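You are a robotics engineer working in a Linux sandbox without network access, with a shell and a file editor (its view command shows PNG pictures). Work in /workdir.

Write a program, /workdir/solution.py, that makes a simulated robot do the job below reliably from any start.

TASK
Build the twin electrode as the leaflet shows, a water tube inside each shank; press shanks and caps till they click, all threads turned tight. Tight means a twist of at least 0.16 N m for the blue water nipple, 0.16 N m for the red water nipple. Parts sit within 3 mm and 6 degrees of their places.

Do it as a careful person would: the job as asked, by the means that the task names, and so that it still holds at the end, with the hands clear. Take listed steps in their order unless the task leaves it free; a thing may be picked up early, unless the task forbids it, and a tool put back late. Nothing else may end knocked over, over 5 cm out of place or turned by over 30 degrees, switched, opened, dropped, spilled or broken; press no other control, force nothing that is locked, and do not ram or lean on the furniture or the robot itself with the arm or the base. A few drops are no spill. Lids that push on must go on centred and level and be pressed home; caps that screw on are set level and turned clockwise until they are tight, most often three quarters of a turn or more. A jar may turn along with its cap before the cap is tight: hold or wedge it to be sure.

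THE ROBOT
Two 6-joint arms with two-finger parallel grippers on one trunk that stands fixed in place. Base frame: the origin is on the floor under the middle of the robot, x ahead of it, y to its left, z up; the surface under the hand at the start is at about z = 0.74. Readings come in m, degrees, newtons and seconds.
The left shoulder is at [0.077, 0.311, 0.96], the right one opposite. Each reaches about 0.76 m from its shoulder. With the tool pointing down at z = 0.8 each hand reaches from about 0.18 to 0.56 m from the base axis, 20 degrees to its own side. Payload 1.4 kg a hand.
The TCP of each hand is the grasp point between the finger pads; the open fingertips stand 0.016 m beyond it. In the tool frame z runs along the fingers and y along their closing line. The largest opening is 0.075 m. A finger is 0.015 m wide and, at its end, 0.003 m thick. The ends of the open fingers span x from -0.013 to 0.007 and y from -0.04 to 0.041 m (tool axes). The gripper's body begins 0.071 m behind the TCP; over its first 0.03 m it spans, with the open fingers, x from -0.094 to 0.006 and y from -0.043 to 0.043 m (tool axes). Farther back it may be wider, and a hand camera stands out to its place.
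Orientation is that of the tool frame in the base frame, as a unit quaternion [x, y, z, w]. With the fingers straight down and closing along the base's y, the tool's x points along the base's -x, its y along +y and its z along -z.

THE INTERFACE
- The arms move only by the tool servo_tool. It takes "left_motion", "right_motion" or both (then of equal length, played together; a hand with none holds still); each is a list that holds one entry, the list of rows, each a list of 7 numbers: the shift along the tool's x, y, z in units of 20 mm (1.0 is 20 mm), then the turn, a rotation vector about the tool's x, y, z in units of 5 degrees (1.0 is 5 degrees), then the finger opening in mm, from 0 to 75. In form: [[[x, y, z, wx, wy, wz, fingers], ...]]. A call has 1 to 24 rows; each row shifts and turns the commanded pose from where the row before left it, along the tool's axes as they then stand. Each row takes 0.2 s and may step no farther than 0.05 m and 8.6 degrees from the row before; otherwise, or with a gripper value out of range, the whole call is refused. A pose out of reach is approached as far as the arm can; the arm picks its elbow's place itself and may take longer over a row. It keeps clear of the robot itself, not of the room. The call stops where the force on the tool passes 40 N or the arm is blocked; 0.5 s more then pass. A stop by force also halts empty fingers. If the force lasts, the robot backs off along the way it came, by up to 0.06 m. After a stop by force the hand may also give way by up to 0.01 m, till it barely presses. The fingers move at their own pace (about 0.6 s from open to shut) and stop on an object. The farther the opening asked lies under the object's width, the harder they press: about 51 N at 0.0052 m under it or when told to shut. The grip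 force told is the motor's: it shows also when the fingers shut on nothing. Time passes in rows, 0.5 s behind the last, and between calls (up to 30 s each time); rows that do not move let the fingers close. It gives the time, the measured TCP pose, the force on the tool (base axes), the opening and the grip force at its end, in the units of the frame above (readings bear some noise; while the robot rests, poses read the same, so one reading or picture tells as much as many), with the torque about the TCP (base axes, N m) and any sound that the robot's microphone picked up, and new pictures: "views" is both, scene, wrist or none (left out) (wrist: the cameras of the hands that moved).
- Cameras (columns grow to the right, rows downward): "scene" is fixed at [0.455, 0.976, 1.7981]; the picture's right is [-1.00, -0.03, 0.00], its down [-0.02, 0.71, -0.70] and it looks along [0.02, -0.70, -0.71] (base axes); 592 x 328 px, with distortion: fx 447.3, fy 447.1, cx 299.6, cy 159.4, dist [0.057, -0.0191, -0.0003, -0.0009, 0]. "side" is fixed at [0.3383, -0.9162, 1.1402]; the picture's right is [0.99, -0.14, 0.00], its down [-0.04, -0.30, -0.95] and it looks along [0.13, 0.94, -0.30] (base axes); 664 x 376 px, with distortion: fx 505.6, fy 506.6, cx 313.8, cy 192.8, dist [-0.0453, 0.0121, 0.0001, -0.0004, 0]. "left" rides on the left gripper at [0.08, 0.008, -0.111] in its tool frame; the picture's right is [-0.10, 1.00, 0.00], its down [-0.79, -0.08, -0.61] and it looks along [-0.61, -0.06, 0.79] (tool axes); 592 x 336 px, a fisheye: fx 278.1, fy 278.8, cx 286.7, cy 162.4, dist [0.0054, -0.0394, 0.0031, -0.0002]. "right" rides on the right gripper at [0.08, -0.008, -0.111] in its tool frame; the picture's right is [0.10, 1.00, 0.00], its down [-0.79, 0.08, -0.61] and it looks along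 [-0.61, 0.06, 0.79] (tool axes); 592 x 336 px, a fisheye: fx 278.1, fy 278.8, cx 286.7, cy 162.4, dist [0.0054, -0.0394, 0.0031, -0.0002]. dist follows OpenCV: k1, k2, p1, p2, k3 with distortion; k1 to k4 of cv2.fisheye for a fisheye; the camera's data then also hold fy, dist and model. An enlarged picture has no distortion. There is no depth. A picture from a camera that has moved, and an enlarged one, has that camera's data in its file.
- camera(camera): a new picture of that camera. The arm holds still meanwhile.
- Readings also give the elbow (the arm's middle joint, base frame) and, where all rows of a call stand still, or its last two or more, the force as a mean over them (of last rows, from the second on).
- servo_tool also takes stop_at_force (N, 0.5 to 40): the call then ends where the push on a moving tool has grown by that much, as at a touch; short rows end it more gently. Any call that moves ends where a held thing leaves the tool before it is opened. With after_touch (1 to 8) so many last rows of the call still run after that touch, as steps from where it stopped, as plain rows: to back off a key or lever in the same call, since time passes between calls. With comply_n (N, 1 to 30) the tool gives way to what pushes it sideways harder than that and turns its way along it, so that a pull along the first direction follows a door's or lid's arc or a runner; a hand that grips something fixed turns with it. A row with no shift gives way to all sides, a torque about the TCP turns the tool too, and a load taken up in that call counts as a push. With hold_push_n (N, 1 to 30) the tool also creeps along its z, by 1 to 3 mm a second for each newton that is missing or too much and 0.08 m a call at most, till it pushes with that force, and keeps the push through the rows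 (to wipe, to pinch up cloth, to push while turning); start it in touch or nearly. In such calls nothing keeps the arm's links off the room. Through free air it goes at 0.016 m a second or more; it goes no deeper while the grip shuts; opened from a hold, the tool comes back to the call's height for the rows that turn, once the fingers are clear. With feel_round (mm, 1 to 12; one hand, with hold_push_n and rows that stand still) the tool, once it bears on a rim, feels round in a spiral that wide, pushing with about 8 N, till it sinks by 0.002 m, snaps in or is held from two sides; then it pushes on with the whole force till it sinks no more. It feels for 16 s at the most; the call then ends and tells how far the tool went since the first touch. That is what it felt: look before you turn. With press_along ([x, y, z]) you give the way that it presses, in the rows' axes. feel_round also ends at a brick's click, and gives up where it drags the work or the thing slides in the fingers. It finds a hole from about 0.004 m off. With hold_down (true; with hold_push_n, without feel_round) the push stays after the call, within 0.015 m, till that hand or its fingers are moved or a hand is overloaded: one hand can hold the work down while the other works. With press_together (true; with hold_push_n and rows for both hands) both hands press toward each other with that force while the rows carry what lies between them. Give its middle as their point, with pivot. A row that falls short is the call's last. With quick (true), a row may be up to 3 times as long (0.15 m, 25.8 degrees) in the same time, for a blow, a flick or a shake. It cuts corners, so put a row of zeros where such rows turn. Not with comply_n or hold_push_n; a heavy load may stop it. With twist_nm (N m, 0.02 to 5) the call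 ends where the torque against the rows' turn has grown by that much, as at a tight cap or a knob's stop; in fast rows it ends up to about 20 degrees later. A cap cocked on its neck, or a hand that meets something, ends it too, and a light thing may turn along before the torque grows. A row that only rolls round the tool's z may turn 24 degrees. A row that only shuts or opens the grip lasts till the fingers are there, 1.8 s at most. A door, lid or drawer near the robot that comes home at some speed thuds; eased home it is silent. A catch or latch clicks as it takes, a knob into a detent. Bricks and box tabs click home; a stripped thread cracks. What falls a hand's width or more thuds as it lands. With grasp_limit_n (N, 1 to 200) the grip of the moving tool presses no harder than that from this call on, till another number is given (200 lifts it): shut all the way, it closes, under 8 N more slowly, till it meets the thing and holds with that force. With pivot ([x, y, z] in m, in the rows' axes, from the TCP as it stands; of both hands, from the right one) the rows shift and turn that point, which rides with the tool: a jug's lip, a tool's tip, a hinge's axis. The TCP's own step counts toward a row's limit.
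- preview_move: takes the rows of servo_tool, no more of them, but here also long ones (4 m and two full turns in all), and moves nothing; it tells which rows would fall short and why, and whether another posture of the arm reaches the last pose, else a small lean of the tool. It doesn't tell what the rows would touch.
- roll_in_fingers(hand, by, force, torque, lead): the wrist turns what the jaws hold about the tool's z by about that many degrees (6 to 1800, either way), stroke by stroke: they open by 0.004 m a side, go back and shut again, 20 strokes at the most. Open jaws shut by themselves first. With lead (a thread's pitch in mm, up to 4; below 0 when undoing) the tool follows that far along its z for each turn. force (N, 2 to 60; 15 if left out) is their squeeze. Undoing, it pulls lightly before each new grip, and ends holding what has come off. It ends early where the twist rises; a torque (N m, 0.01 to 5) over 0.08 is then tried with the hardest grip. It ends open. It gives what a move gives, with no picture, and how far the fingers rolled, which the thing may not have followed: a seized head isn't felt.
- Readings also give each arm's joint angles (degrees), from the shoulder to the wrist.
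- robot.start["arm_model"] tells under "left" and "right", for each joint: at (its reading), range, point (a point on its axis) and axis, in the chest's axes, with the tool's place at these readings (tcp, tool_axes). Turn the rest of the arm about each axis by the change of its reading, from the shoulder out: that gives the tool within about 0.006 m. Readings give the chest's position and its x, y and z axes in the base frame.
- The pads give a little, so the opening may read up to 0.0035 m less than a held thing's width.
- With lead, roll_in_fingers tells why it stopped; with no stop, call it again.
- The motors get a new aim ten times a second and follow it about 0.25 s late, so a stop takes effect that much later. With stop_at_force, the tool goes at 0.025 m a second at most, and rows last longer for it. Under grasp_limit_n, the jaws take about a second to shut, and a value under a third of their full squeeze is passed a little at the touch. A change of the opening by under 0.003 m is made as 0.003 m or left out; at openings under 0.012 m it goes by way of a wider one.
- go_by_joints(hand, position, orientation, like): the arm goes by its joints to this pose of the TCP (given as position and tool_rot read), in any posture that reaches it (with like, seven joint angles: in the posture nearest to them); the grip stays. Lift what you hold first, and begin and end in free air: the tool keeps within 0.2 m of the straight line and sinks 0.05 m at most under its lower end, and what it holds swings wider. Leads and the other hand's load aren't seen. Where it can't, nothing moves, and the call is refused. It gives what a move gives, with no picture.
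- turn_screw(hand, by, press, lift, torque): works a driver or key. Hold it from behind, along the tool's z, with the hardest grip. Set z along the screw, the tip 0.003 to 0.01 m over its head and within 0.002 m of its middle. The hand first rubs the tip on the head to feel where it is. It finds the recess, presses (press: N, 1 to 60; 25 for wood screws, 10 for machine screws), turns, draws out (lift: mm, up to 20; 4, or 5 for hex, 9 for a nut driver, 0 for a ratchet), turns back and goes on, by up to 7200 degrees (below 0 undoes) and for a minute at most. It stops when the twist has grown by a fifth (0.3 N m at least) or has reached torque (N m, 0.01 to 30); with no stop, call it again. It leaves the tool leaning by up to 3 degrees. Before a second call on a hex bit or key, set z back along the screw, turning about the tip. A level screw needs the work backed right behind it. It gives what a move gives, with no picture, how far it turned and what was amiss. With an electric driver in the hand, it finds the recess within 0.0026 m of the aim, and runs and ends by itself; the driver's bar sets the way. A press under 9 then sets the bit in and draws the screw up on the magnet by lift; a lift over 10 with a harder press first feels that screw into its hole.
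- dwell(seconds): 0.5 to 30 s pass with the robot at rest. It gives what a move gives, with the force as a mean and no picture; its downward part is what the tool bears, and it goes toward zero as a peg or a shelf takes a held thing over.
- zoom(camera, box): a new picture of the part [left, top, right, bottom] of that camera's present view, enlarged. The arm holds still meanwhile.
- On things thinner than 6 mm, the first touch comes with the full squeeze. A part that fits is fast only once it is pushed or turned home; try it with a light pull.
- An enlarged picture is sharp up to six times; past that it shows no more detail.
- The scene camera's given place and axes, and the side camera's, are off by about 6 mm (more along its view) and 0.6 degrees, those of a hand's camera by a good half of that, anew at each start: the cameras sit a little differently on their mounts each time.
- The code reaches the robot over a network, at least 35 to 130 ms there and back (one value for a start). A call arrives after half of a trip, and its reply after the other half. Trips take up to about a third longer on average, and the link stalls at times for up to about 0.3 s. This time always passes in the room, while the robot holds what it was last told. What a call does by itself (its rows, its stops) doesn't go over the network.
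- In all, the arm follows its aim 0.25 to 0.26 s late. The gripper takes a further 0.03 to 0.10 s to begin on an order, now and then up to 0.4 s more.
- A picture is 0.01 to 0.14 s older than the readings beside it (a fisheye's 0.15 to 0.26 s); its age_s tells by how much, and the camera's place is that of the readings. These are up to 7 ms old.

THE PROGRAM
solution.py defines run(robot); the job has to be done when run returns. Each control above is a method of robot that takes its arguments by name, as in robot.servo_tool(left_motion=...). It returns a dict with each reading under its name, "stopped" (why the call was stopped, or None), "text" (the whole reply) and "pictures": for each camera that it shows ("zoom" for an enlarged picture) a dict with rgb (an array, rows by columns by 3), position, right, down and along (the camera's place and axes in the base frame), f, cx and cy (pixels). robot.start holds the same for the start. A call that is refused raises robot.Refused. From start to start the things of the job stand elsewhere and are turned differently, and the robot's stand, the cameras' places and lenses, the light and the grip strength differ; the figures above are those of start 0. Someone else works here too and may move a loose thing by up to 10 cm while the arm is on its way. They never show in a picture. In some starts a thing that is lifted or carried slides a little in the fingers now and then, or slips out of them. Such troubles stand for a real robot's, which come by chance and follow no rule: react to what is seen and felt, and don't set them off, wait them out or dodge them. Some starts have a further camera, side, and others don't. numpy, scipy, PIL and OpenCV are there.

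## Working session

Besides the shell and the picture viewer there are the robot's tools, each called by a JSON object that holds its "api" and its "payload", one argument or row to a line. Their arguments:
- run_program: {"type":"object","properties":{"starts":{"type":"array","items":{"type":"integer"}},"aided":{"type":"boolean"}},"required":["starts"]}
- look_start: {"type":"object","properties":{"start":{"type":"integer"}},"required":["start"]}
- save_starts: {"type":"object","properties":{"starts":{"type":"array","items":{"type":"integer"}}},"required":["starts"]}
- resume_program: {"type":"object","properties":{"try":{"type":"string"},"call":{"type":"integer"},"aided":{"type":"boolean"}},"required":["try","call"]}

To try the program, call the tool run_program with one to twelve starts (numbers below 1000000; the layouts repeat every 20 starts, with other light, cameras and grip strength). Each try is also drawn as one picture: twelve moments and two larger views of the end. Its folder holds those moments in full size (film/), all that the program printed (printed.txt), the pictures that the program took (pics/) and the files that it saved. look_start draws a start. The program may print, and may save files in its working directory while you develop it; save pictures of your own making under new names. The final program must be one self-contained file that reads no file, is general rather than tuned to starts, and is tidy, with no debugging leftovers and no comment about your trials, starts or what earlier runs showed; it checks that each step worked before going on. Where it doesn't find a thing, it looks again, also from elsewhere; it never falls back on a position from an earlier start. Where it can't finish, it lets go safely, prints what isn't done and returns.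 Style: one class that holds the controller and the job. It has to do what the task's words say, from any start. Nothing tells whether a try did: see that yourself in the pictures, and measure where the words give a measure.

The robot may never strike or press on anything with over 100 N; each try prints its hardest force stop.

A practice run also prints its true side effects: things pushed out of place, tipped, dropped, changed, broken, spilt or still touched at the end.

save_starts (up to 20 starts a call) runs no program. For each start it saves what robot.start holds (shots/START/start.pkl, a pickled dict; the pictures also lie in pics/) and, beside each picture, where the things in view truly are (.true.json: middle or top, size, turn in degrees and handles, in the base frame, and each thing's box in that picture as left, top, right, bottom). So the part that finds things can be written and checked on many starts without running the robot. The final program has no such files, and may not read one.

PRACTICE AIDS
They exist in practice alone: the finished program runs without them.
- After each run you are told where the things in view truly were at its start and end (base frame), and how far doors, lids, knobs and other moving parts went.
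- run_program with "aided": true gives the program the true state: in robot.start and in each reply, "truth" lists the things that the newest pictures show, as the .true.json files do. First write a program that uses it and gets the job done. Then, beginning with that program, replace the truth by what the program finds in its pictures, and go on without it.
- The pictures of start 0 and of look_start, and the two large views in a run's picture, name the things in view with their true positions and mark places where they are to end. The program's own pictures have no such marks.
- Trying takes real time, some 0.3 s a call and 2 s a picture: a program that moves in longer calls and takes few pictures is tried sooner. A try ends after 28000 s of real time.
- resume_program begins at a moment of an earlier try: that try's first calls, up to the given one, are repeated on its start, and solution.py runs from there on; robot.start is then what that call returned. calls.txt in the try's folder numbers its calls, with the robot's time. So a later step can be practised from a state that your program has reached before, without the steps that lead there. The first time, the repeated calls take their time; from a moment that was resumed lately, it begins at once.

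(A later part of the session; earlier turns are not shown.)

```bash
cd /workdir; cat src/30_find.py src/35_locate.py
```

```text
    # ------------------------------------------------------------------ finding the loose things

    @staticmethod
    def colours(rgb):
        """For each colour of the job, how well each pixel fits it. The green table sets the white balance."""
        logs = np.log(cv2.GaussianBlur(rgb.astype(np.float32), (0, 0), 0.7) + 8)
        green = (logs[..., 1] > logs[..., 0] + 0.15) & (logs[..., 1] > logs[..., 2] + 0.03)
        logs -= np.median(logs[green], axis=0) if green.mean() > 0.03 else np.float32([4.65, 4.99, 4.79])
        tones = np.dstack([logs[..., 0] - logs[..., 1], logs[..., 2] - logs[..., 1], logs[..., 1]])
        return {name: sum(np.exp(-0.5 * (((tones - np.float32(mean)) / np.float32(spread)) ** 2).sum(2))
                          / np.float32(16 * np.prod(spread) * len(shades)) for mean, spread in shades)
                for name, shades in SHADES.items()}

    @staticmethod
    def bare(fits):
        """The pixels that show the bare table."""
        return fits['table'] > 0.5 * sum(fit for name, fit in fits.items() if name != 'table') + 0.01

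    def paint(self, view, shape, place, canvas, corner=(0, 0)):
        """Fills what a shape covers in a view, each piece with its number from 1 on."""
        pieces = [apply(place, corners) for _, corners in shape.pieces]
        depths = [apply(inverse(view.pose), corners)[:, 2] for corners in pieces]
        for index in np.argsort([-depth.mean() for depth in depths]):
            points = pieces[index]
            if depths[index].min() < 15:
                points = apply(place, shape.points[shape.piece == index])
                points = points[apply(inverse(view.pose), points)[:, 2] > 15]
            if len(points):
                outline = cv2.convexHull(np.int32((self.pixels(view, points) - corner) * 4))
                cv2.fillConvexPoly(canvas, outline, int(index) + 1, shift=2)
        return canvas

    def evidence(self, view):
        """A reduced copy of a view, with maps of how much each pixel speaks for each colour of a loose thing."""
        height, width = view.rgb.shape[:2]
        middle = self.on_level(view, (width / 2, height / 2), 0)
        grain = min(np.linalg.norm(middle - view.pose[:3, 3]), 1500) / view.f
        scale = min(1.0, grain / 0.7)
        rgb = cv2.resize(view.rgb, None, fx=scale, fy=scale, interpolation=cv2.INTER_AREA)
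        small = Record(pose=view.pose, f=view.f * scale, centre=(view.centre + 0.5) * scale - 0.5, grain=grain / scale)
        fits = self.colours(rgb)
        veiled, fixed = np.zeros((2, *rgb.shape[:2]), np.uint8)
        for hand in view.hands:
            self.paint(small, hand.shape, hand.pose, veiled)
        for ball in view.balls:
            depth = apply(inverse(view.pose), ball[:3])[2]
            if depth > 2 * ball[3]:
                cv2.circle(veiled, np.int32(self.pixels(small, ball[:3])), int(ball[3] * small.f / depth), 1, -1)
        for thing in self.things():
            if getattr(thing, 'state', None) != 'loose':
                self.paint(small, thing.shape, thing.pose, fixed)
        small.veiled, small.fixed = (cv2.dilate(mask, np.ones((5, 5))) > 0 for mask in (veiled, fixed))
        small.table, small.maps = self.bare(fits), {}
        for name, fit in fits.items():
            rival = fits['table'] + 0.15 * np.max([other for key, other in fits.items() if key != name], axis=0)
            weight = np.clip(np.log((fit + 0.02) / (rival + 0.02)), -1.5, 2.0)
            small.maps[name] = np.float32(np.where(small.veiled, 0, np.where(small.fixed, -0.1, weight)))
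        return small

    @staticmethod
    def resting_pose(part, place, heading, tilt):
        """A part's pose on the table with its middle over a place, its axis swung by tilt toward heading."""
        turn = pose(turn=(0, 0, heading)) @ pose(turn=(0, tilt, 0))
        lowest = min(apply(turn, corners)[:, 2].min() for _, corners in part.shape.pieces)
        return pose((*(place - apply(turn, part.shape.centre))[:2], -lowest)) @ turn

    def try_pose(self, small, part, place, slide):
        """Slides a part's picture by up to slide pixels to where the colours speak for it most."""
        outline = self.pixels(small, apply(place, part.shape.skin))
        corner = np.floor(outline.min(0)).astype(int) - 1
        size = np.ceil(outline.max(0)).astype(int) + 2 - corner
        if size.max() > 600:
            return Record(part=part, pose=place, score=0.0)
        labels = self.paint(small, part.shape, place, np.zeros(size[::-1], np.uint8), corner)
        names = [colour for colour, _ in part.shape.pieces]
        shift = np.float32([[1, 0, slide[0] - corner[0]], [0, 1, slide[1] - corner[1]]])
        score = sum(cv2.matchTemplate(cv2.warpAffine(small.maps[name], shift, size + 2 * slide, flags=cv2.INTER_NEAREST),
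                                      np.float32([0] + [n == name for n in names])[labels], cv2.TM_CCORR)
                    for name in sorted(set(names)))
        step = np.array(np.unravel_index(score.argmax(), score.shape))[::-1] - slide
        middle = apply(place, part.shape.centre)
        moved = self.on_level(small, self.pixels(small, middle) + step, middle[2]) - middle
        return Record(part=part, pose=pose(moved) @ place, score=float(score.max()))

    def candidates(self, small, part, known):
        """The best pose of a part at each patch of its colour; known keeps what was worked out before."""
        patches = cv2.morphologyEx(np.uint8(small.maps[part.colour] > 0.7), cv2.MORPH_OPEN, np.ones((3, 3)))
        patches = cv2.morphologyEx(patches, cv2.MORPH_CLOSE, np.ones((3, 3)))
        for left, top, width, height, area in cv2.connectedComponentsWithStats(patches)[2][1:]:
            key = part.model, part.tilts, left, top, width, height, area
            if key not in known:
                known[key] = Record(score=0.0)
                place = self.on_level(small, (left + width / 2, top + height / 2), part.width / 2)
                pixel = np.linalg.norm(place - small.pose[:3, 3]) / small.f
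                around = np.s_[max(0, top - 10):top + height + 10, max(0, left - 10):left + width + 10]
                if (0.08 < area * pixel ** 2 / part.area < 8 and small.table[around].mean() > 0.08
                        and min(np.linalg.norm(place - shoulder) for shoulder in SHOULDERS.values()) < 850):
                    slide = np.int32(np.maximum((width, height), part.shape.radius / pixel) * 0.55)
                    step = min(15, round(400 / part.shape.radius))
                    for tilt in part.tilts:
                        for heading in range(0, 360 if tilt % 180 else 180 if part.kind == 'block' else 1, step):
                            option = self.try_pose(small, part, self.resting_pose(part, place, heading, tilt), slide)
                            option.score *= 1 if tilt == part.tilts[0] else 0.88
                            known[key] = max(known[key], option, key=lambda option: option.score)
                    for _ in range(3 * (part.shape.radius > 30 and known[key].score > 0)):
                        centre = apply(known[key].pose, part.shape.centre)
                        known[key] = max((self.try_pose(small, part, about(centre, turn=(0, 0, turn)) @ known[key].pose,
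                                                        slide // 3) for turn in (-4, 0, 4)), key=lambda option: option.score)
            yield known[key]

    def detect(self, small):
        """The loose things in a view: always the one that explains most of what is still unexplained."""
        models = {(part.model, part.tilts): part for part in self.blocks + self.parts
                  if part.state == 'loose' and part.tilts}
        found, known = [], {}
        for _ in range(20):
            options = [option for part in models.values() for option in self.candidates(small, part, known)]
            best = max(options, key=lambda option: option.score, default=None)
            if best is None or best.score * small.grain ** 2 < 60:
                break
            covered = self.judge(small, best)
            best.score = 0.0
            if best.plausible:
                found.append(best)
                small.fixed |= covered
                for weights in small.maps.values():
                    weights[covered] = -0.1
        return [item for item in found if item.quality > 0.3]

    def judge(self, small, option):
        """Rates a pose by how well it is filled, set off from the table and in full view; returns what it covers."""
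        margin = 30
        size = np.add(small.table.shape, 2 * margin)
        labels = self.paint(small, option.part.shape, option.pose, np.zeros(size, np.uint8), (-margin, -margin))
        distance = cv2.distanceTransform(np.uint8(labels == 0), cv2.DIST_L2, 3) * small.grain
        open_view, table, fixed = (np.pad(mask, margin) for mask in (~small.veiled, small.table, small.fixed))
        body, rim = labels > 0, (distance > 2.5) & (distance < 7)
        shown = (body & open_view & ~fixed).sum()
        filled = option.score / max(shown, 1)
        apart = (rim & table).sum() / max((rim & open_view & ~fixed).sum(), 1)
        whole = open_view[distance < 3].mean() > (0.8 if option.part.kind == 'block' else 0.97)
        option.plausible = filled > 0.6 and apart > 0.55
        option.quality = option.plausible * whole * min(filled, 1.5) * (shown / body.sum()) ** 2
        return (distance < 2.5)[margin:-margin, margin:-margin]

    # ------------------------------------------------------------------ keeping track of the loose things

    def shown(self, view, points):
        """Which points lie in a view, with nothing before them."""
        pixels = self.pixels(view, points)
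        inside = ((pixels > 0) & (pixels < np.array(view.rgb.shape[1::-1]))).all(axis=1)
        large = [thing for thing in self.things() if thing.shape.radius > 60]
        return inside & self.in_sight(view.pose[:3, 3], points, view.hands, view.balls, large)

    @staticmethod
    def merit(view, points):
        """How much a view counts at some points: the nearer and steeper, the more."""
        ways = view.pose[:3, 3] - points
        return 500 * ways[..., 2] / (ways ** 2).sum(-1)

    def note_find(self, part, place, weight):
        self.finds.append(Record(part=part, pose=place, centre=apply(place, part.shape.centre), weight=weight))

    def learn(self, view):
        """Adds what a view shows to the finds. Older finds in it fade, or go where the table is bare now."""
        small = self.evidence(view)
        for find in self.finds:
            spot = np.minimum(find.centre, (np.inf, np.inf, 12)) + turned((0, 3), (0, 7), (0, find.part.width / 2), sides=8)
            if self.shown(view, spot + (0, 0, 10)).all():
                bare = cv2.remap(np.float32(small.table), np.float32([self.pixels(small, spot)]), None, cv2.INTER_NEAREST)
                find.weight *= 0.6 * (bare.mean() < 0.8)
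        self.finds = [find for find in self.finds if find.weight]
        for thing in self.blocks + self.parts:
            thing.pose = None if thing.state == 'loose' else thing.pose
        for find in self.detect(small):
            part, options = find.part, []
            for shift in (0, -15, 15, -30, 30) if part.kind == 'block' else (0,):
                part.pose = find.pose @ pose((0, shift, 0))
                options.append((self.fit_resting(part, [view], 5)[0], part.pose))
            share, part.pose = max(options, key=lambda option: option[0])
            weight = find.quality * share * self.merit(view, part.pose[:3, 3])
            self.note_find(part, part.pose, weight)
            if part.kind == 'block':
                self.learn_tube(view, part, weight)
            part.pose = None
        seen = np.all([self.shown(view, self.ground + step) for step in ring(14, 0, sides=4)], axis=0)
        self.unseen = self.unseen * np.exp(-2 * seen * self.merit(view, self.ground))
        self.assign()

    def learn_tube(self, view, block, weight):
        """Tells by its height which water tube stands in the middle of a block."""
        foot, options = block.pose @ pose((0, 0, 4)), []
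        if not self.shown(view, apply(foot, [(0, 0, 25), (0, 0, 65), (0, 0, 92)])).all():
            return
        for tube in [part for part in self.parts if not part.tilts]:
            tube.pose = foot
            options.append(((self.fit_resting(tube, [view], 2)[0] - 0.55) * (tube.length - 17), tube, tube.pose))
            tube.pose = None
        best = max([-math.inf] + [score for score, _, _ in options])
        for score, tube, place in options if best > -8 else ():
            self.note_find(tube, place, weight * (1 if score == best > 0 else 0.3 if score == best else 0.2))

    def assign(self):
        """Gives each loose thing the place at which the finds speak most for it."""
        def together(a, b):
            reach = max(16, a.part.shape.radius * (a.part.model == b.part.model))
            return np.linalg.norm(a.centre - b.centre) < reach and (a.part.kind == 'block') == (b.part.kind == 'block')

        finds, loose = self.finds, [thing for thing in self.blocks + self.parts if thing.state == 'loose']
        for find in finds:
            find.support = sum(other.weight for other in finds if other.part.model == find.part.model and together(find, other))
        chosen = {thing.model: [] for thing in self.blocks + self.parts}
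        while finds:
            best = max(finds, key=lambda find: find.support + find.weight)
            model = best.part.model
            wanted = len(chosen[model]) < sum(thing.model == model for thing in loose)
            chosen[model] += [best] * wanted
            finds = [find for find in finds if not (together(find, best) and (wanted or find.part.model == model))]
        for twins in chosen.values():
            twins.sort(key=lambda find: find.centre @ self.holder.pose[:3, 1])
        for thing in loose:
            find = chosen[thing.model].pop() if chosen[thing.model] else Record(pose=None, support=0.0)
            thing.pose, thing.support = find.pose, find.support

    def forget(self, part):
        """Drops the finds of a part at its place."""
        centre = apply(part.pose, part.shape.centre)
        self.finds = [find for find in self.finds if np.linalg.norm(find.centre - centre) > (
            part.shape.radius + 10 if find.part.model == part.model else 16 * (find.part.kind != 'block'))]

    def watch_by_hand(self, points, radius, earlier=(), hidden=None, dips=(12, 25, 38, 50, 62)):
        """Posts the hand whose camera sees some points best, from elsewhere than in earlier views. Returns its arm."""
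        target, options = points.mean(axis=0), []
        for arm, turn, dip, distance in itertools.product(self.arms.values(), range(-80, 81, 20), dips,
                                                          radius + np.array([130, 180, 240, 310, 400])):
            tool = self.viewpoint(arm, target, self.outward(arm, target) + turn, dip, distance, 20)
            eye = self.camera_pose(arm.name, tool)[:3, 3]
            alike = sum(max(0, unit(eye - target) @ unit(view.pose[:3, 3] - target)) ** 8 for view in earlier)
            way = np.linalg.norm(tool[:3, 3] - arm.pose[:3, 3])
            cost = self.strain(arm, tool) + distance / 120 + (dip / 40) ** 2 + 5 * alike + way / 600
            if tool[2, 3] > 115 and cost < math.inf and not arm.load:
                options.append((cost, arm, tool, eye))
        rooms = {name: self.obstacles(arm) for name, arm in self.arms.items()}
        things, best = [thing for thing in self.things() if thing is not hidden], Record(cost=math.inf)
        for cost, arm, tool, eye in sorted(options, key=lambda option: option[0]):
            if cost < best.cost:
                cost += 10 * (1 - self.in_sight(eye, points, [], np.zeros((0, 4)), things).mean())
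            if cost < best.cost and self.clearance(rooms[arm.name], tool, 75) > 28:
                best = Record(cost=cost, arm=arm, tool=tool)
        if best.cost == math.inf:
            return None
        self.travel(best.arm, best.tool)
        self.grip(best.arm, 75)
        return best.arm

    def near_view(self, points, radius, earlier=(), hidden=None):
        """A picture of some points from a hand's camera or, if none gets near them, from the scene camera."""
        arm = self.watch_by_hand(points, radius, earlier, hidden)
        return self.look(arm.name if arm else 'scene', points.mean(axis=0), radius)

    def mark_unseen(self, near=None):
        """Counts all of the table within reach as not yet looked at, most of all near a place."""
        ground = apply(self.holder.pose, list(itertools.product(range(-390, 301, 30), range(-600, 601, 30), [8])))
        reach = np.min([np.linalg.norm(ground - shoulder, axis=1) for shoulder in SHOULDERS.values()], axis=0)
        fixed = [thing for thing in (self.holder, self.leaflet) if thing.pose is not None]
        ground = ground[(reach < 780) & (ground[:, 0] > 175)]
        self.ground = ground[self.in_sight(np.array([400, 0, 1e5]), ground, [], np.zeros((0, 4)), fixed)]
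        distance = np.linalg.norm(self.ground - (self.holder.pose[:3, 3] if near is None else near), axis=1)
        self.unseen = 1 / (1 + (distance / (350 if near is None else 110)) ** 2)

    def seek(self, things, looks):
        """Looks at the least seen parts of the table until some things are surely found."""
        near, views = np.linalg.norm(self.ground[:, None] - self.ground, axis=2) < 95, []
        while min(thing.support for thing in things) < 0.45 and len(views) < looks:
            patch = near[(near @ self.unseen ** 2).argmax()]
            views.append(self.near_view(self.ground[patch & (self.unseen > self.unseen[patch].max() / 3)], 140, views))
            self.unseen[patch] *= 0.5
            self.learn(views[-1])
            if len(views) % 3 == 0:
                self.learn(self.look('scene', self.ground[patch].mean(axis=0), 150))

    def fit_resting(self, part, views, reach):
        """Fits a part that rests on the table to some views. Returns the share of its edges that fit in each."""
        up = np.abs(part.pose[2, :3])
        loose = [self.loosen(part, 4 - 3.5 * up, (0.5 + 200 / part.length * up) * (1, 1, 0) + (0, 0, part.spin))]
        self.snap(loose, views[:1], part, reach, (-8, -4, 0, 4, 8))
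        loose += [self.loosen(Record(**vars(view)), 2, 0.3) for view in views[1:]]
        self.snap(loose[1:], loose[1:], part, reach, (0,)) if views[1:] else None
        return self.refine(loose, views[:1] + loose[1:], [part])[:, 0]

    def identify(self, part, views):
        """Tries all ways in which a part may rest at its place. Returns how well the best fits, and its lead."""
        centre, heading, options = apply(part.pose, part.shape.centre), bearing(part.pose[:3, 2]), []
        turns = (0, 180) if part.length > 60 else range(0, 360, 24)
        places = [self.resting_pose(part, centre, heading + turn, tilt) for tilt in part.tilts
                  for turn in (turns if tilt % 180 else [0])]
        for part.pose in places or [part.pose]:
            options.append((self.fit_resting(part, views, 6).mean(), part.pose))
        share, part.pose = max(options, key=lambda option: option[0])
        cosines = [place[:3, 2] @ part.pose[:3, 2] for _, place in options]
        both_ways = part.kind in ('tube', 'sleeve')
        return share, share - max([0] + [other for (other, _), cosine in zip(options, cosines)
                                         if (abs(cosine) if both_ways else cosine) < 0.85])

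    def locate(self, part):
        """Finds a loose part and makes sure from near by how it lies."""
        views, centre = [], None
        for _ in range(9):
            if part.pose is None:
                self.mark_unseen(centre)
                self.seek([part], 24)
            if part.pose is None:
                part.tilts, part.fallen = part.tilts + part.fallen, ()
                raise RuntimeError(f'the {part.name} is not found')
            centre = apply(part.pose, part.shape.centre)
            skin = apply(part.pose, part.shape.skin)
            views = [self.near_view(skin[skin[:, 2] > (3 if part.tilts else 22)][::4], 105, views, part), *views]
            self.learn(views[0])
            if part.pose is None or np.linalg.norm(apply(part.pose, part.shape.centre) - centre) > 45:
                views = []
                continue
            share, lead = self.identify(part, views)
            if share > 0.5 and lead > (0.12, 0.06, 0)[len(views) - 1]:
                return
            if len(views) == 3:
                self.forget(part)
                self.assign()
                views = []
        raise RuntimeError(f'the {part.name} is not made out')
```

```bash
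cd /workdir; cat src/40_plan.py src/60_job.py src/90_run.py
```

```text
    # ------------------------------------------------------------------ choosing grips

    def upright(self, part, height):
        """A part's pose over its hole, with its lower end at a height."""
        return self.holder.pose @ pose((0, HOLES[part.hole], height))

    @staticmethod
    def hover(part):
        """The height from which a part is lowered into its place."""
        return max(part.gates[0], HOLDER_TOP) + 20

    def strain(self, arm, *tools):
        """A cost that rises as the joints near their ends at any of some poses, or of some arrays of poses."""
        slack = np.min([self.slack(arm, tool) for tool in tools], axis=0)
        return np.where(slack > 2, 20 / (np.abs(slack) + 1), np.inf)

    def crowding(self, room, tool, opening, least=1):
        """A cost that rises as the open hand, coming along its axis to a pose, nears an obstacle."""
        gap = self.clearance(room, tool, opening)
        if gap > least:
            gap = min(gap + 2, *(self.clearance(room, tool @ pose((0, 0, -back)), opening) for back in (18, APPROACH)))
        return 8 / gap if gap > 1 else 16 - 8 * gap if gap > least else math.inf

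    def holds_from(self, arm, part, tools, costs, tilts):
        """The holds within reach among tool poses whose TCP is on a part's axis, drawn back to clear the table."""
        rise = tools[:, 2]
        lowest = rise[:, 3] + 16 * rise[:, 2] - 6 * np.abs(rise[:, 0]) - (part.width / 2 + 5) * np.abs(rise[:, 1])
        depths = np.maximum(part.depth, (1.2 - lowest) / np.maximum(-rise[:, 2], 0.1))
        tools = tools.copy()
        tools[:, :3, 3] -= depths[:, None] * tools[:, :3, 2]
        costs = (costs + 0.3 * (depths - part.depth) + 5 * np.abs(rise[:, 1])
                 + self.strain(arm, tools, tools @ pose((0, 0, -APPROACH)), pose((0, 0, 15)) @ tools))
        usable = (costs < np.inf) & (depths < 15.5) & (rise[:, 2] < -0.5)
        return [Record(arm=arm, tool=tools[k], cost=costs[k], tilt=tilts[k], depth=depths[k])
                for k in np.flatnonzero(usable)]

    def square_holds(self, arm, part, place):
        """The holds that shut squarely on a part at a pose."""
        tilts = np.tile(TILTS, 24)
        tools = place @ pose((0, 0, part.hold)) @ euler('ZY', range(0, 360, 15), 180 - np.array(TILTS))
        tools = tools @ pose((PAD, 0, 0))
        return self.holds_from(arm, part, tools, ((tilts - 18) / 50) ** 2, tilts)

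    def rough_holds(self, arm, part):
        """The holds that are good enough to shift a part; the fingers may turn it as they shut."""
        axis, holds = part.pose[:3, 2], []
        turns = euler('ZYZ', bearing(axis) + np.arange(0, 360, 12), 180 - np.r_[-24, -12, 0, 10, 18:55:3],
                      (0, -15, 15, -30, 30, -45, 45, -65, 65, -90, 90))
        skews = np.arcsin(np.minimum(1, np.abs(turns[:, :3, 1] @ axis))) / RAD
        most = 25 if abs(axis[2]) > 0.9 else 60 if part.length > 60 else 90
        for height in (part.hold, part.length - 16, 10) if part.kind == 'shank' else (part.hold,):
            costs = np.where(skews <= most, np.minimum(skews / 15, 4), np.inf) + 1.5 * (height != part.hold)
            holds += self.holds_from(arm, part, pose(apply(part.pose, (0, 0, height))) @ turns, costs, skews)
        return holds

    def best_hold(self, part, place, holds):
        """The cheapest of some holds once the surroundings are counted in, with the opening that suits them."""
        rooms = {name: self.obstacles(arm, [part]) for name, arm in self.arms.items()}
        best = Record(total=math.inf)
        for hold in sorted(holds, key=lambda hold: hold.cost):
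            if hold.cost + 2.5 > best.total:
                break
            if self.clearance(rooms[hold.arm.name], hold.tool, part.width + 6) < 1:
                continue
            skin = apply(inverse(hold.tool) @ place, part.shape.skin)
            for opening in np.minimum(part.width + np.array([6, 11, 18, 30, 45]), 75):
                play = min(self.distance(self.hand_shape(opening), skin + (0, 0, back)) for back in (0, 10))
                if play > 2:
                    total = hold.cost + 12 / min(play, 9) + self.crowding(rooms[hold.arm.name], hold.tool, opening)
                    if total < best.total:
                        best, hold.total, hold.opening = hold, total, opening
                    if total == math.inf or play > 8:
                        break
        return best

    def watching(self, arm, part, tools, moments):
        """The best tool pose for the other hand's camera, with its cost.

        It keeps clear of an arm at some tool poses and sees a part's foot at moments, which are (tool, part) poses.
        """
        other, held = self.other(arm), moments[0][0]
        room, things = self.obstacles(other, [part]), [thing for thing in self.things() if thing is not part]
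        room.balls = np.vstack([self.arm_balls(arm, self.angles_for(arm, tool)) for tool in (held, *tools)])
        feet = [self.upright(part, max(place[2, 3], HOLDER_TOP + 5)) for _, place in moments]
        target = np.mean([apply(foot, (0, 0, 8)) for foot in feet], axis=0)
        first, options = unit(target - self.camera_pose(arm.name, held)[:3, 3]), []
        for turn, dip, distance in itertools.product(range(-105, 106, 15), (48, 61, 74), (220, 270, 330, 400, 480, 570)):
            tool = self.viewpoint(other, target, self.outward(other, target) + turn, dip, distance, 20)
            eye = self.camera_pose(other.name, tool)[:3, 3]
            aside = abs(unit((target - eye)[:2]) @ unit(held[:2, 1]))
            cost = distance / 150 + 3 * (unit(target - eye) @ first) ** 2 + 8 * (1 - aside) ** 2
            options.append((cost + self.strain(other, tool), tool, eye))
        best, rim = Record(cost=22.0, tool=None), turned((-4, 14), (4, 14), (12, 14), (22, 14), sides=8)
        for cost, tool, eye in sorted(options, key=lambda option: option[0]):
            for (held, _), foot in zip(moments, feet):
                if cost < best.cost:
                    hand, balls = Record(shape=self.hand_shape(part.width), pose=held), self.arm_balls(arm, self.angles_for(arm, held))
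                    cost += 14 / len(feet) * (1 - self.in_sight(eye, apply(foot, rim), [hand], balls[:6], things).mean())
            if cost < best.cost and self.clearance(room, tool, 75, arm=other) > 25:
                best = Record(cost=cost, tool=tool)
        return best

    def setting(self, arm, part, in_hand, watched=False):
        """The best way to set in a part that is held like this: its cost, the part's turn and the watcher's pose."""
        room, turns = self.obstacles(arm, [part]), np.arange(0, 360, 10)
        heights = self.hover(part), *np.add(part.gates, 3), part.seat if 'cap' in part.kind else part.release
        tools = np.array([self.upright(part, height) @ euler('ZY', turns, [0]) @ inverse(in_hand) for height in heights])
        costs, best = self.strain(arm, *tools, tools[-1] @ pose((0, 0, -APPROACH))), Record(cost=math.inf)
        for k in np.argsort(costs):
            if costs[k] + 0.5 >= best.cost:
                break
            cost = costs[k] + max(self.crowding(room, tool, part.width + 10, 1 - 4 * watched) for tool in tools[:, k])
            if cost < best.cost:
                moments = [(tool, tool @ in_hand) for tool in tools[1:-1, k]]
                watcher = self.watching(arm, part, tools[:, k], moments) if watched else Record(cost=0.0, tool=None)
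                if cost + max(watcher.cost - 2.5, 0) < best.cost:
                    best = Record(cost=cost + max(watcher.cost - 2.5, 0), turn=turns[k], watcher=watcher)
        return best

    def useful_holds(self, part, place, known):
        """The holds of a part at a pose with which it can also be set in; known keeps the costs of setting in."""
        holds = [hold for arm in self.arms.values() for hold in self.square_holds(arm, part, place)]
        for hold in holds:
            key = hold.arm.name, hold.tilt, round(hold.depth / 2)
            if key not in known:
                known[key] = self.setting(hold.arm, part, inverse(hold.tool) @ place).cost
            hold.cost += known[key]
        return [hold for hold in holds if hold.cost < math.inf]

    def free_spots(self, part):
        """Places before the holder where a part can lie in any direction, each with a cost."""
        room = self.obstacles(self.arms['left'], [part])
        spots = apply(self.holder.pose, list(itertools.product(range(-240, -79, 32), range(-360, 361, 40), [0])))
        gaps = [np.linalg.norm(spot[:2] - room.points[:, :2], axis=1).min() - part.length / 2 for spot in spots]
        return [(spot, 20 / (gap - 15)) for spot, gap in zip(spots, gaps) if gap > 20 and spot[0] > 220]

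    @staticmethod
    def squared(tool, part):
        """How a part lies in the hand once the fingers have shut on it at a pose, centred it and turned it square."""
        held = inverse(tool) @ part.pose
        axis = held[:3, 2]
        point = apply(held, (0, 0, np.clip(-held[:3, 3] @ axis, 0, part.length)))
        if abs(axis[1]) > 0.8 and part.length < 60:
            point, goal = apply(held, part.shape.centre), np.array([0, np.sign(axis[1]), 0])
        else:
            goal = unit(axis * (1, 0, 1))
        return about(point, (0, -point[1], 0), unit(np.cross(axis, goal)) * math.acos(min(axis @ goal, 1)) / RAD) @ held

    def ways_to_lay(self, part, in_hand):
        """Tool poses that bring a held part down over the origin, each with a cost and the tilt that the part takes."""
        tools = [leaning((0, 0, 0), 0, tilt) for tilt in range(-30, 51, 2)]
        for rest in {tilt for tilt in part.tilts + part.fallen if tilt in (0, 90, 93)}:
            options = []
            for tool in tools:
                place = tool @ in_hand
                miss = abs(math.acos(np.clip(place[2, 2], -1, 1)) / RAD - rest)
                lowest = apply(place, part.shape.skin)[:, 2].min()
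                drop = max(0, lowest + 1 - apply(tool, self.hand_shape(part.width + 14).skin)[:, 2].min())
                cost = miss / 8 + drop / 2 + (tool[0, 2] - 0.2) ** 2 + 3 * (rest not in part.tilts[:1])
                if miss < (45 if rest else 15):
                    options.append((cost, pose((*-apply(place, part.shape.centre)[:2], drop - lowest)) @ tool, rest))
            yield from sorted(options, key=lambda option: option[0])[:1]

    def better_place(self, arm, part, in_hand, known):
        """The tool pose at which to lay down a held part so that it can then be taken and set in, or None."""
        options, spots = [], self.free_spots(part)
        for (cost, laid, tilt), (spot, crowded), turn in itertools.product(self.ways_to_lay(part, in_hand), spots,
                                                                           range(-180, 180, 30)):
            tool = pose(spot, (0, 0, turn)) @ laid
            cost += crowded + np.linalg.norm(spot - part.pose[:3, 3]) / 250
            cost += self.strain(arm, tool, tool @ pose((0, 0, -APPROACH)))
            if cost < math.inf:
                place = self.resting_pose(part, spot, bearing((tool @ in_hand)[:3, 2]), tilt)
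                onward = min((option.cost for option in self.useful_holds(part, place, known)), default=20)
                options.append((cost + onward, tool, place))
        room, best, found = self.obstacles(arm, [part]), math.inf, None
        for cost, tool, place in sorted(options, key=lambda option: option[0])[:150]:
            cost += self.crowding(room, tool, part.width + 16) if cost + 3 < best else math.inf
            if cost + 2 < best:
                onward = self.best_hold(part, place, self.useful_holds(part, place, known))
                cost += min(onward.total - onward.cost, 10) if onward.total < math.inf else 10
                best, found = (cost, tool) if cost < best else (best, found)
        return found

    def plan(self, part):
        """How to take a part: a hold, which is direct if the part can go straight in with it."""
        hold = self.best_hold(part, part.pose, self.useful_holds(part, part.pose, {}))
        hold.direct = True
        if hold.total > 14 and (part.tilts or hold.total == math.inf):
            holds = [hold for arm in self.arms.values() for hold in self.rough_holds(arm, part)]
            rough = self.best_hold(part, part.pose, holds)
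            if rough.total < hold.total - 4 - 6 * part.moves:
                hold, rough.direct = rough, False
        return hold


    # ------------------------------------------------------------------ the job

    def survey(self):
        """Learns where the arms, the cameras and all things truly are."""
        for arm in self.arms.values():
            self.rest(arm)
        self.find_holder()
        sighted = {name: self.sight_holder(name, 10) for name in self.cameras if name not in HANDS}
        for arm in self.arms.values():
            self.calibrate_arm(arm)
        if not sighted['scene']:
            self.sight_holder('scene', 40)
        self.find_leaflet(self.look('scene', self.holder.pose[:3, 3], 1000))
        if self.leaflet.pose is None:
            self.find_leaflet(self.near_view(apply(self.holder.pose, [(120, 0, 0)]), 260))
        self.mark_unseen()
        for x, y in itertools.product((-160, 110), (-390, -130, 130, 390)):
            self.learn(self.look('scene', apply(self.holder.pose, (x, y, 0)), 150))
        self.seek(self.blocks + self.parts, 12)

    def stands(self, part):
        """Looks, from up to three sides, whether a part stands in its place."""
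        height, views = np.clip(part.pose[2, 3], part.seat, part.rest), []
        part.pose = self.plumb(part, height)
        points = apply(part.pose, ring(part.width / 2 + 5, part.hold, sides=8))
        for height in (height, part.rest, part.seat):
            arm = self.watch_by_hand(points, 60, views, part, (50, 62, 74))
            camera = arm.name if arm else 'scene'
            views.append(Record(pose=self.camera_pose(camera)))
            if self.standing_height(part, [camera], height) < math.inf:
                return True
        return False

    def advance(self, part):
        """Takes the next step with a part, which is loose, held, set in its place or home."""
        if part.state == 'loose':
            self.pick(part)
        elif part.state == 'held':
            self.place(next(arm for arm in self.arms.values() if arm.load is part), part)
        elif part.kind == 'nipple':
            self.confirm(part, self.screw(part))
        elif part.rest == part.seat and part.pose[2, 3] < part.seat + 1 and self.sound != 'pop':
            part.state, part.pose = 'home', self.plumb(part, part.seat)
        else:
            arm, cameras = self.regrip(part)
            self.fasten(arm, part, cameras)

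    def pick(self, part):
        """Takes a loose part. If it can't go in as it is held, it is laid down in a better way."""
        self.locate(part)
        hold = self.plan(part)
        if hold.total == math.inf:
            raise RuntimeError(f'the {part.name} can not be gripped where it lies')
        self.take(part, hold)
        if not (hold.direct and self.gripping_well(hold.arm, part)):
            self.lay_down(hold.arm, part)

    def place(self, arm, part):
        """Sets in the held part. A cap that is held steeply enough is pressed home at once."""
        cameras = self.set_in(arm, part)
        part.state = 'set'
        if 'cap' in part.kind and arm.pose[2, 2] < -0.8:
            return self.fasten(arm, part, cameras)
        self.let_go(arm)
        if part.rest == part.seat:
            self.confirm(part, cameras)
        elif self.standing_height(part, cameras, part.rest) == math.inf:
            raise RuntimeError(f'the {part.name} does not stand in its place')

    def fasten(self, arm, part, cameras):
        self.press_home(arm, part, cameras)
        self.let_go(arm)
        self.confirm(part, cameras)

    def confirm(self, part, cameras):
        """Makes sure that a part, now let go, sits on its seat and that nothing has come loose."""
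        if self.standing_height(part, cameras, part.seat) > 1.5 or self.sound == 'pop' and part.kind != 'tube':
            raise RuntimeError(f'the {part.name} is not on its seat')
        part.state, part.pose = 'home', part.pose if part.kind == 'tube' else self.plumb(part, part.seat)

    def recover(self, part, again):
        """Frees the hands after a mishap and finds out what became of a part; again tells that it is not the first."""
        for arm in self.arms.values():
            self.relax(arm)
            if part.state == 'held' and arm.load and self.gripping(arm, part):
                if np.linalg.norm(self.off_centre(part, part.gates[0])) < 15:
                    self.glide(arm, pose((0, 0, max(0, self.hover(part) - part.pose[2, 3]))) @ arm.pose, 5)
                return self.lay_down(arm, part) if again else None
            if arm.opening == 0:
                self.let_go(arm)
        if part.state != 'loose':
            lost_at, part.state = part.pose[:3, 3], 'set'
            if not self.stands(part):
                part.state, part.pose = 'loose', None
                self.mark_unseen(lost_at * (1, 1, 0))
                self.seek([part], 20)

    def mount(self, part):
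        """Brings a part home, and starts over from where things stand if something goes wrong."""
        mishaps, clear = [], True
        for _ in range(24):
            try:
                if not clear:
                    self.recover(part, mishaps[-2:] == ['held', 'held'])
                clear = True
                self.advance(part)
            except (RuntimeError, self.robot.Refused) as mishap:
                print(f'Trying again: {mishap}')
                mishaps.append(part.state)
                clear = False
            if part.state == 'home':
                return
            if len(mishaps) > 7:
                break
        raise RuntimeError(f'the {part.name} could not be mounted')

    def withdraw(self):
        """Lays down what a hand still holds and takes both hands clear."""
        for arm in self.arms.values():
            for step in ('lay down', 'open', 'rest'):
                try:
                    if step == 'lay down' and arm.load and arm.load.state == 'held' and self.gripping(arm, arm.load):
                        self.recover(arm.load, True)
                    elif step == 'open' and arm.opening == 0:
                        self.let_go(arm)
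                    elif step == 'rest':
                        self.rest(arm)
                except (RuntimeError, self.robot.Refused) as mishap:
                    print(f'While withdrawing: {mishap}')

    def build(self):
        try:
            self.survey()
            for part in self.parts:
                self.mount(part)
        except (RuntimeError, self.robot.Refused) as mishap:
            print(f'Stopped: {mishap}')
        self.withdraw()
        missing = [part.name for part in self.parts if part.state != 'home']
        print('Not done: ' + ', '.join(missing) if missing else 'The twin electrode is built.')

def run(robot):
    TwinElectrode(robot).build()
```

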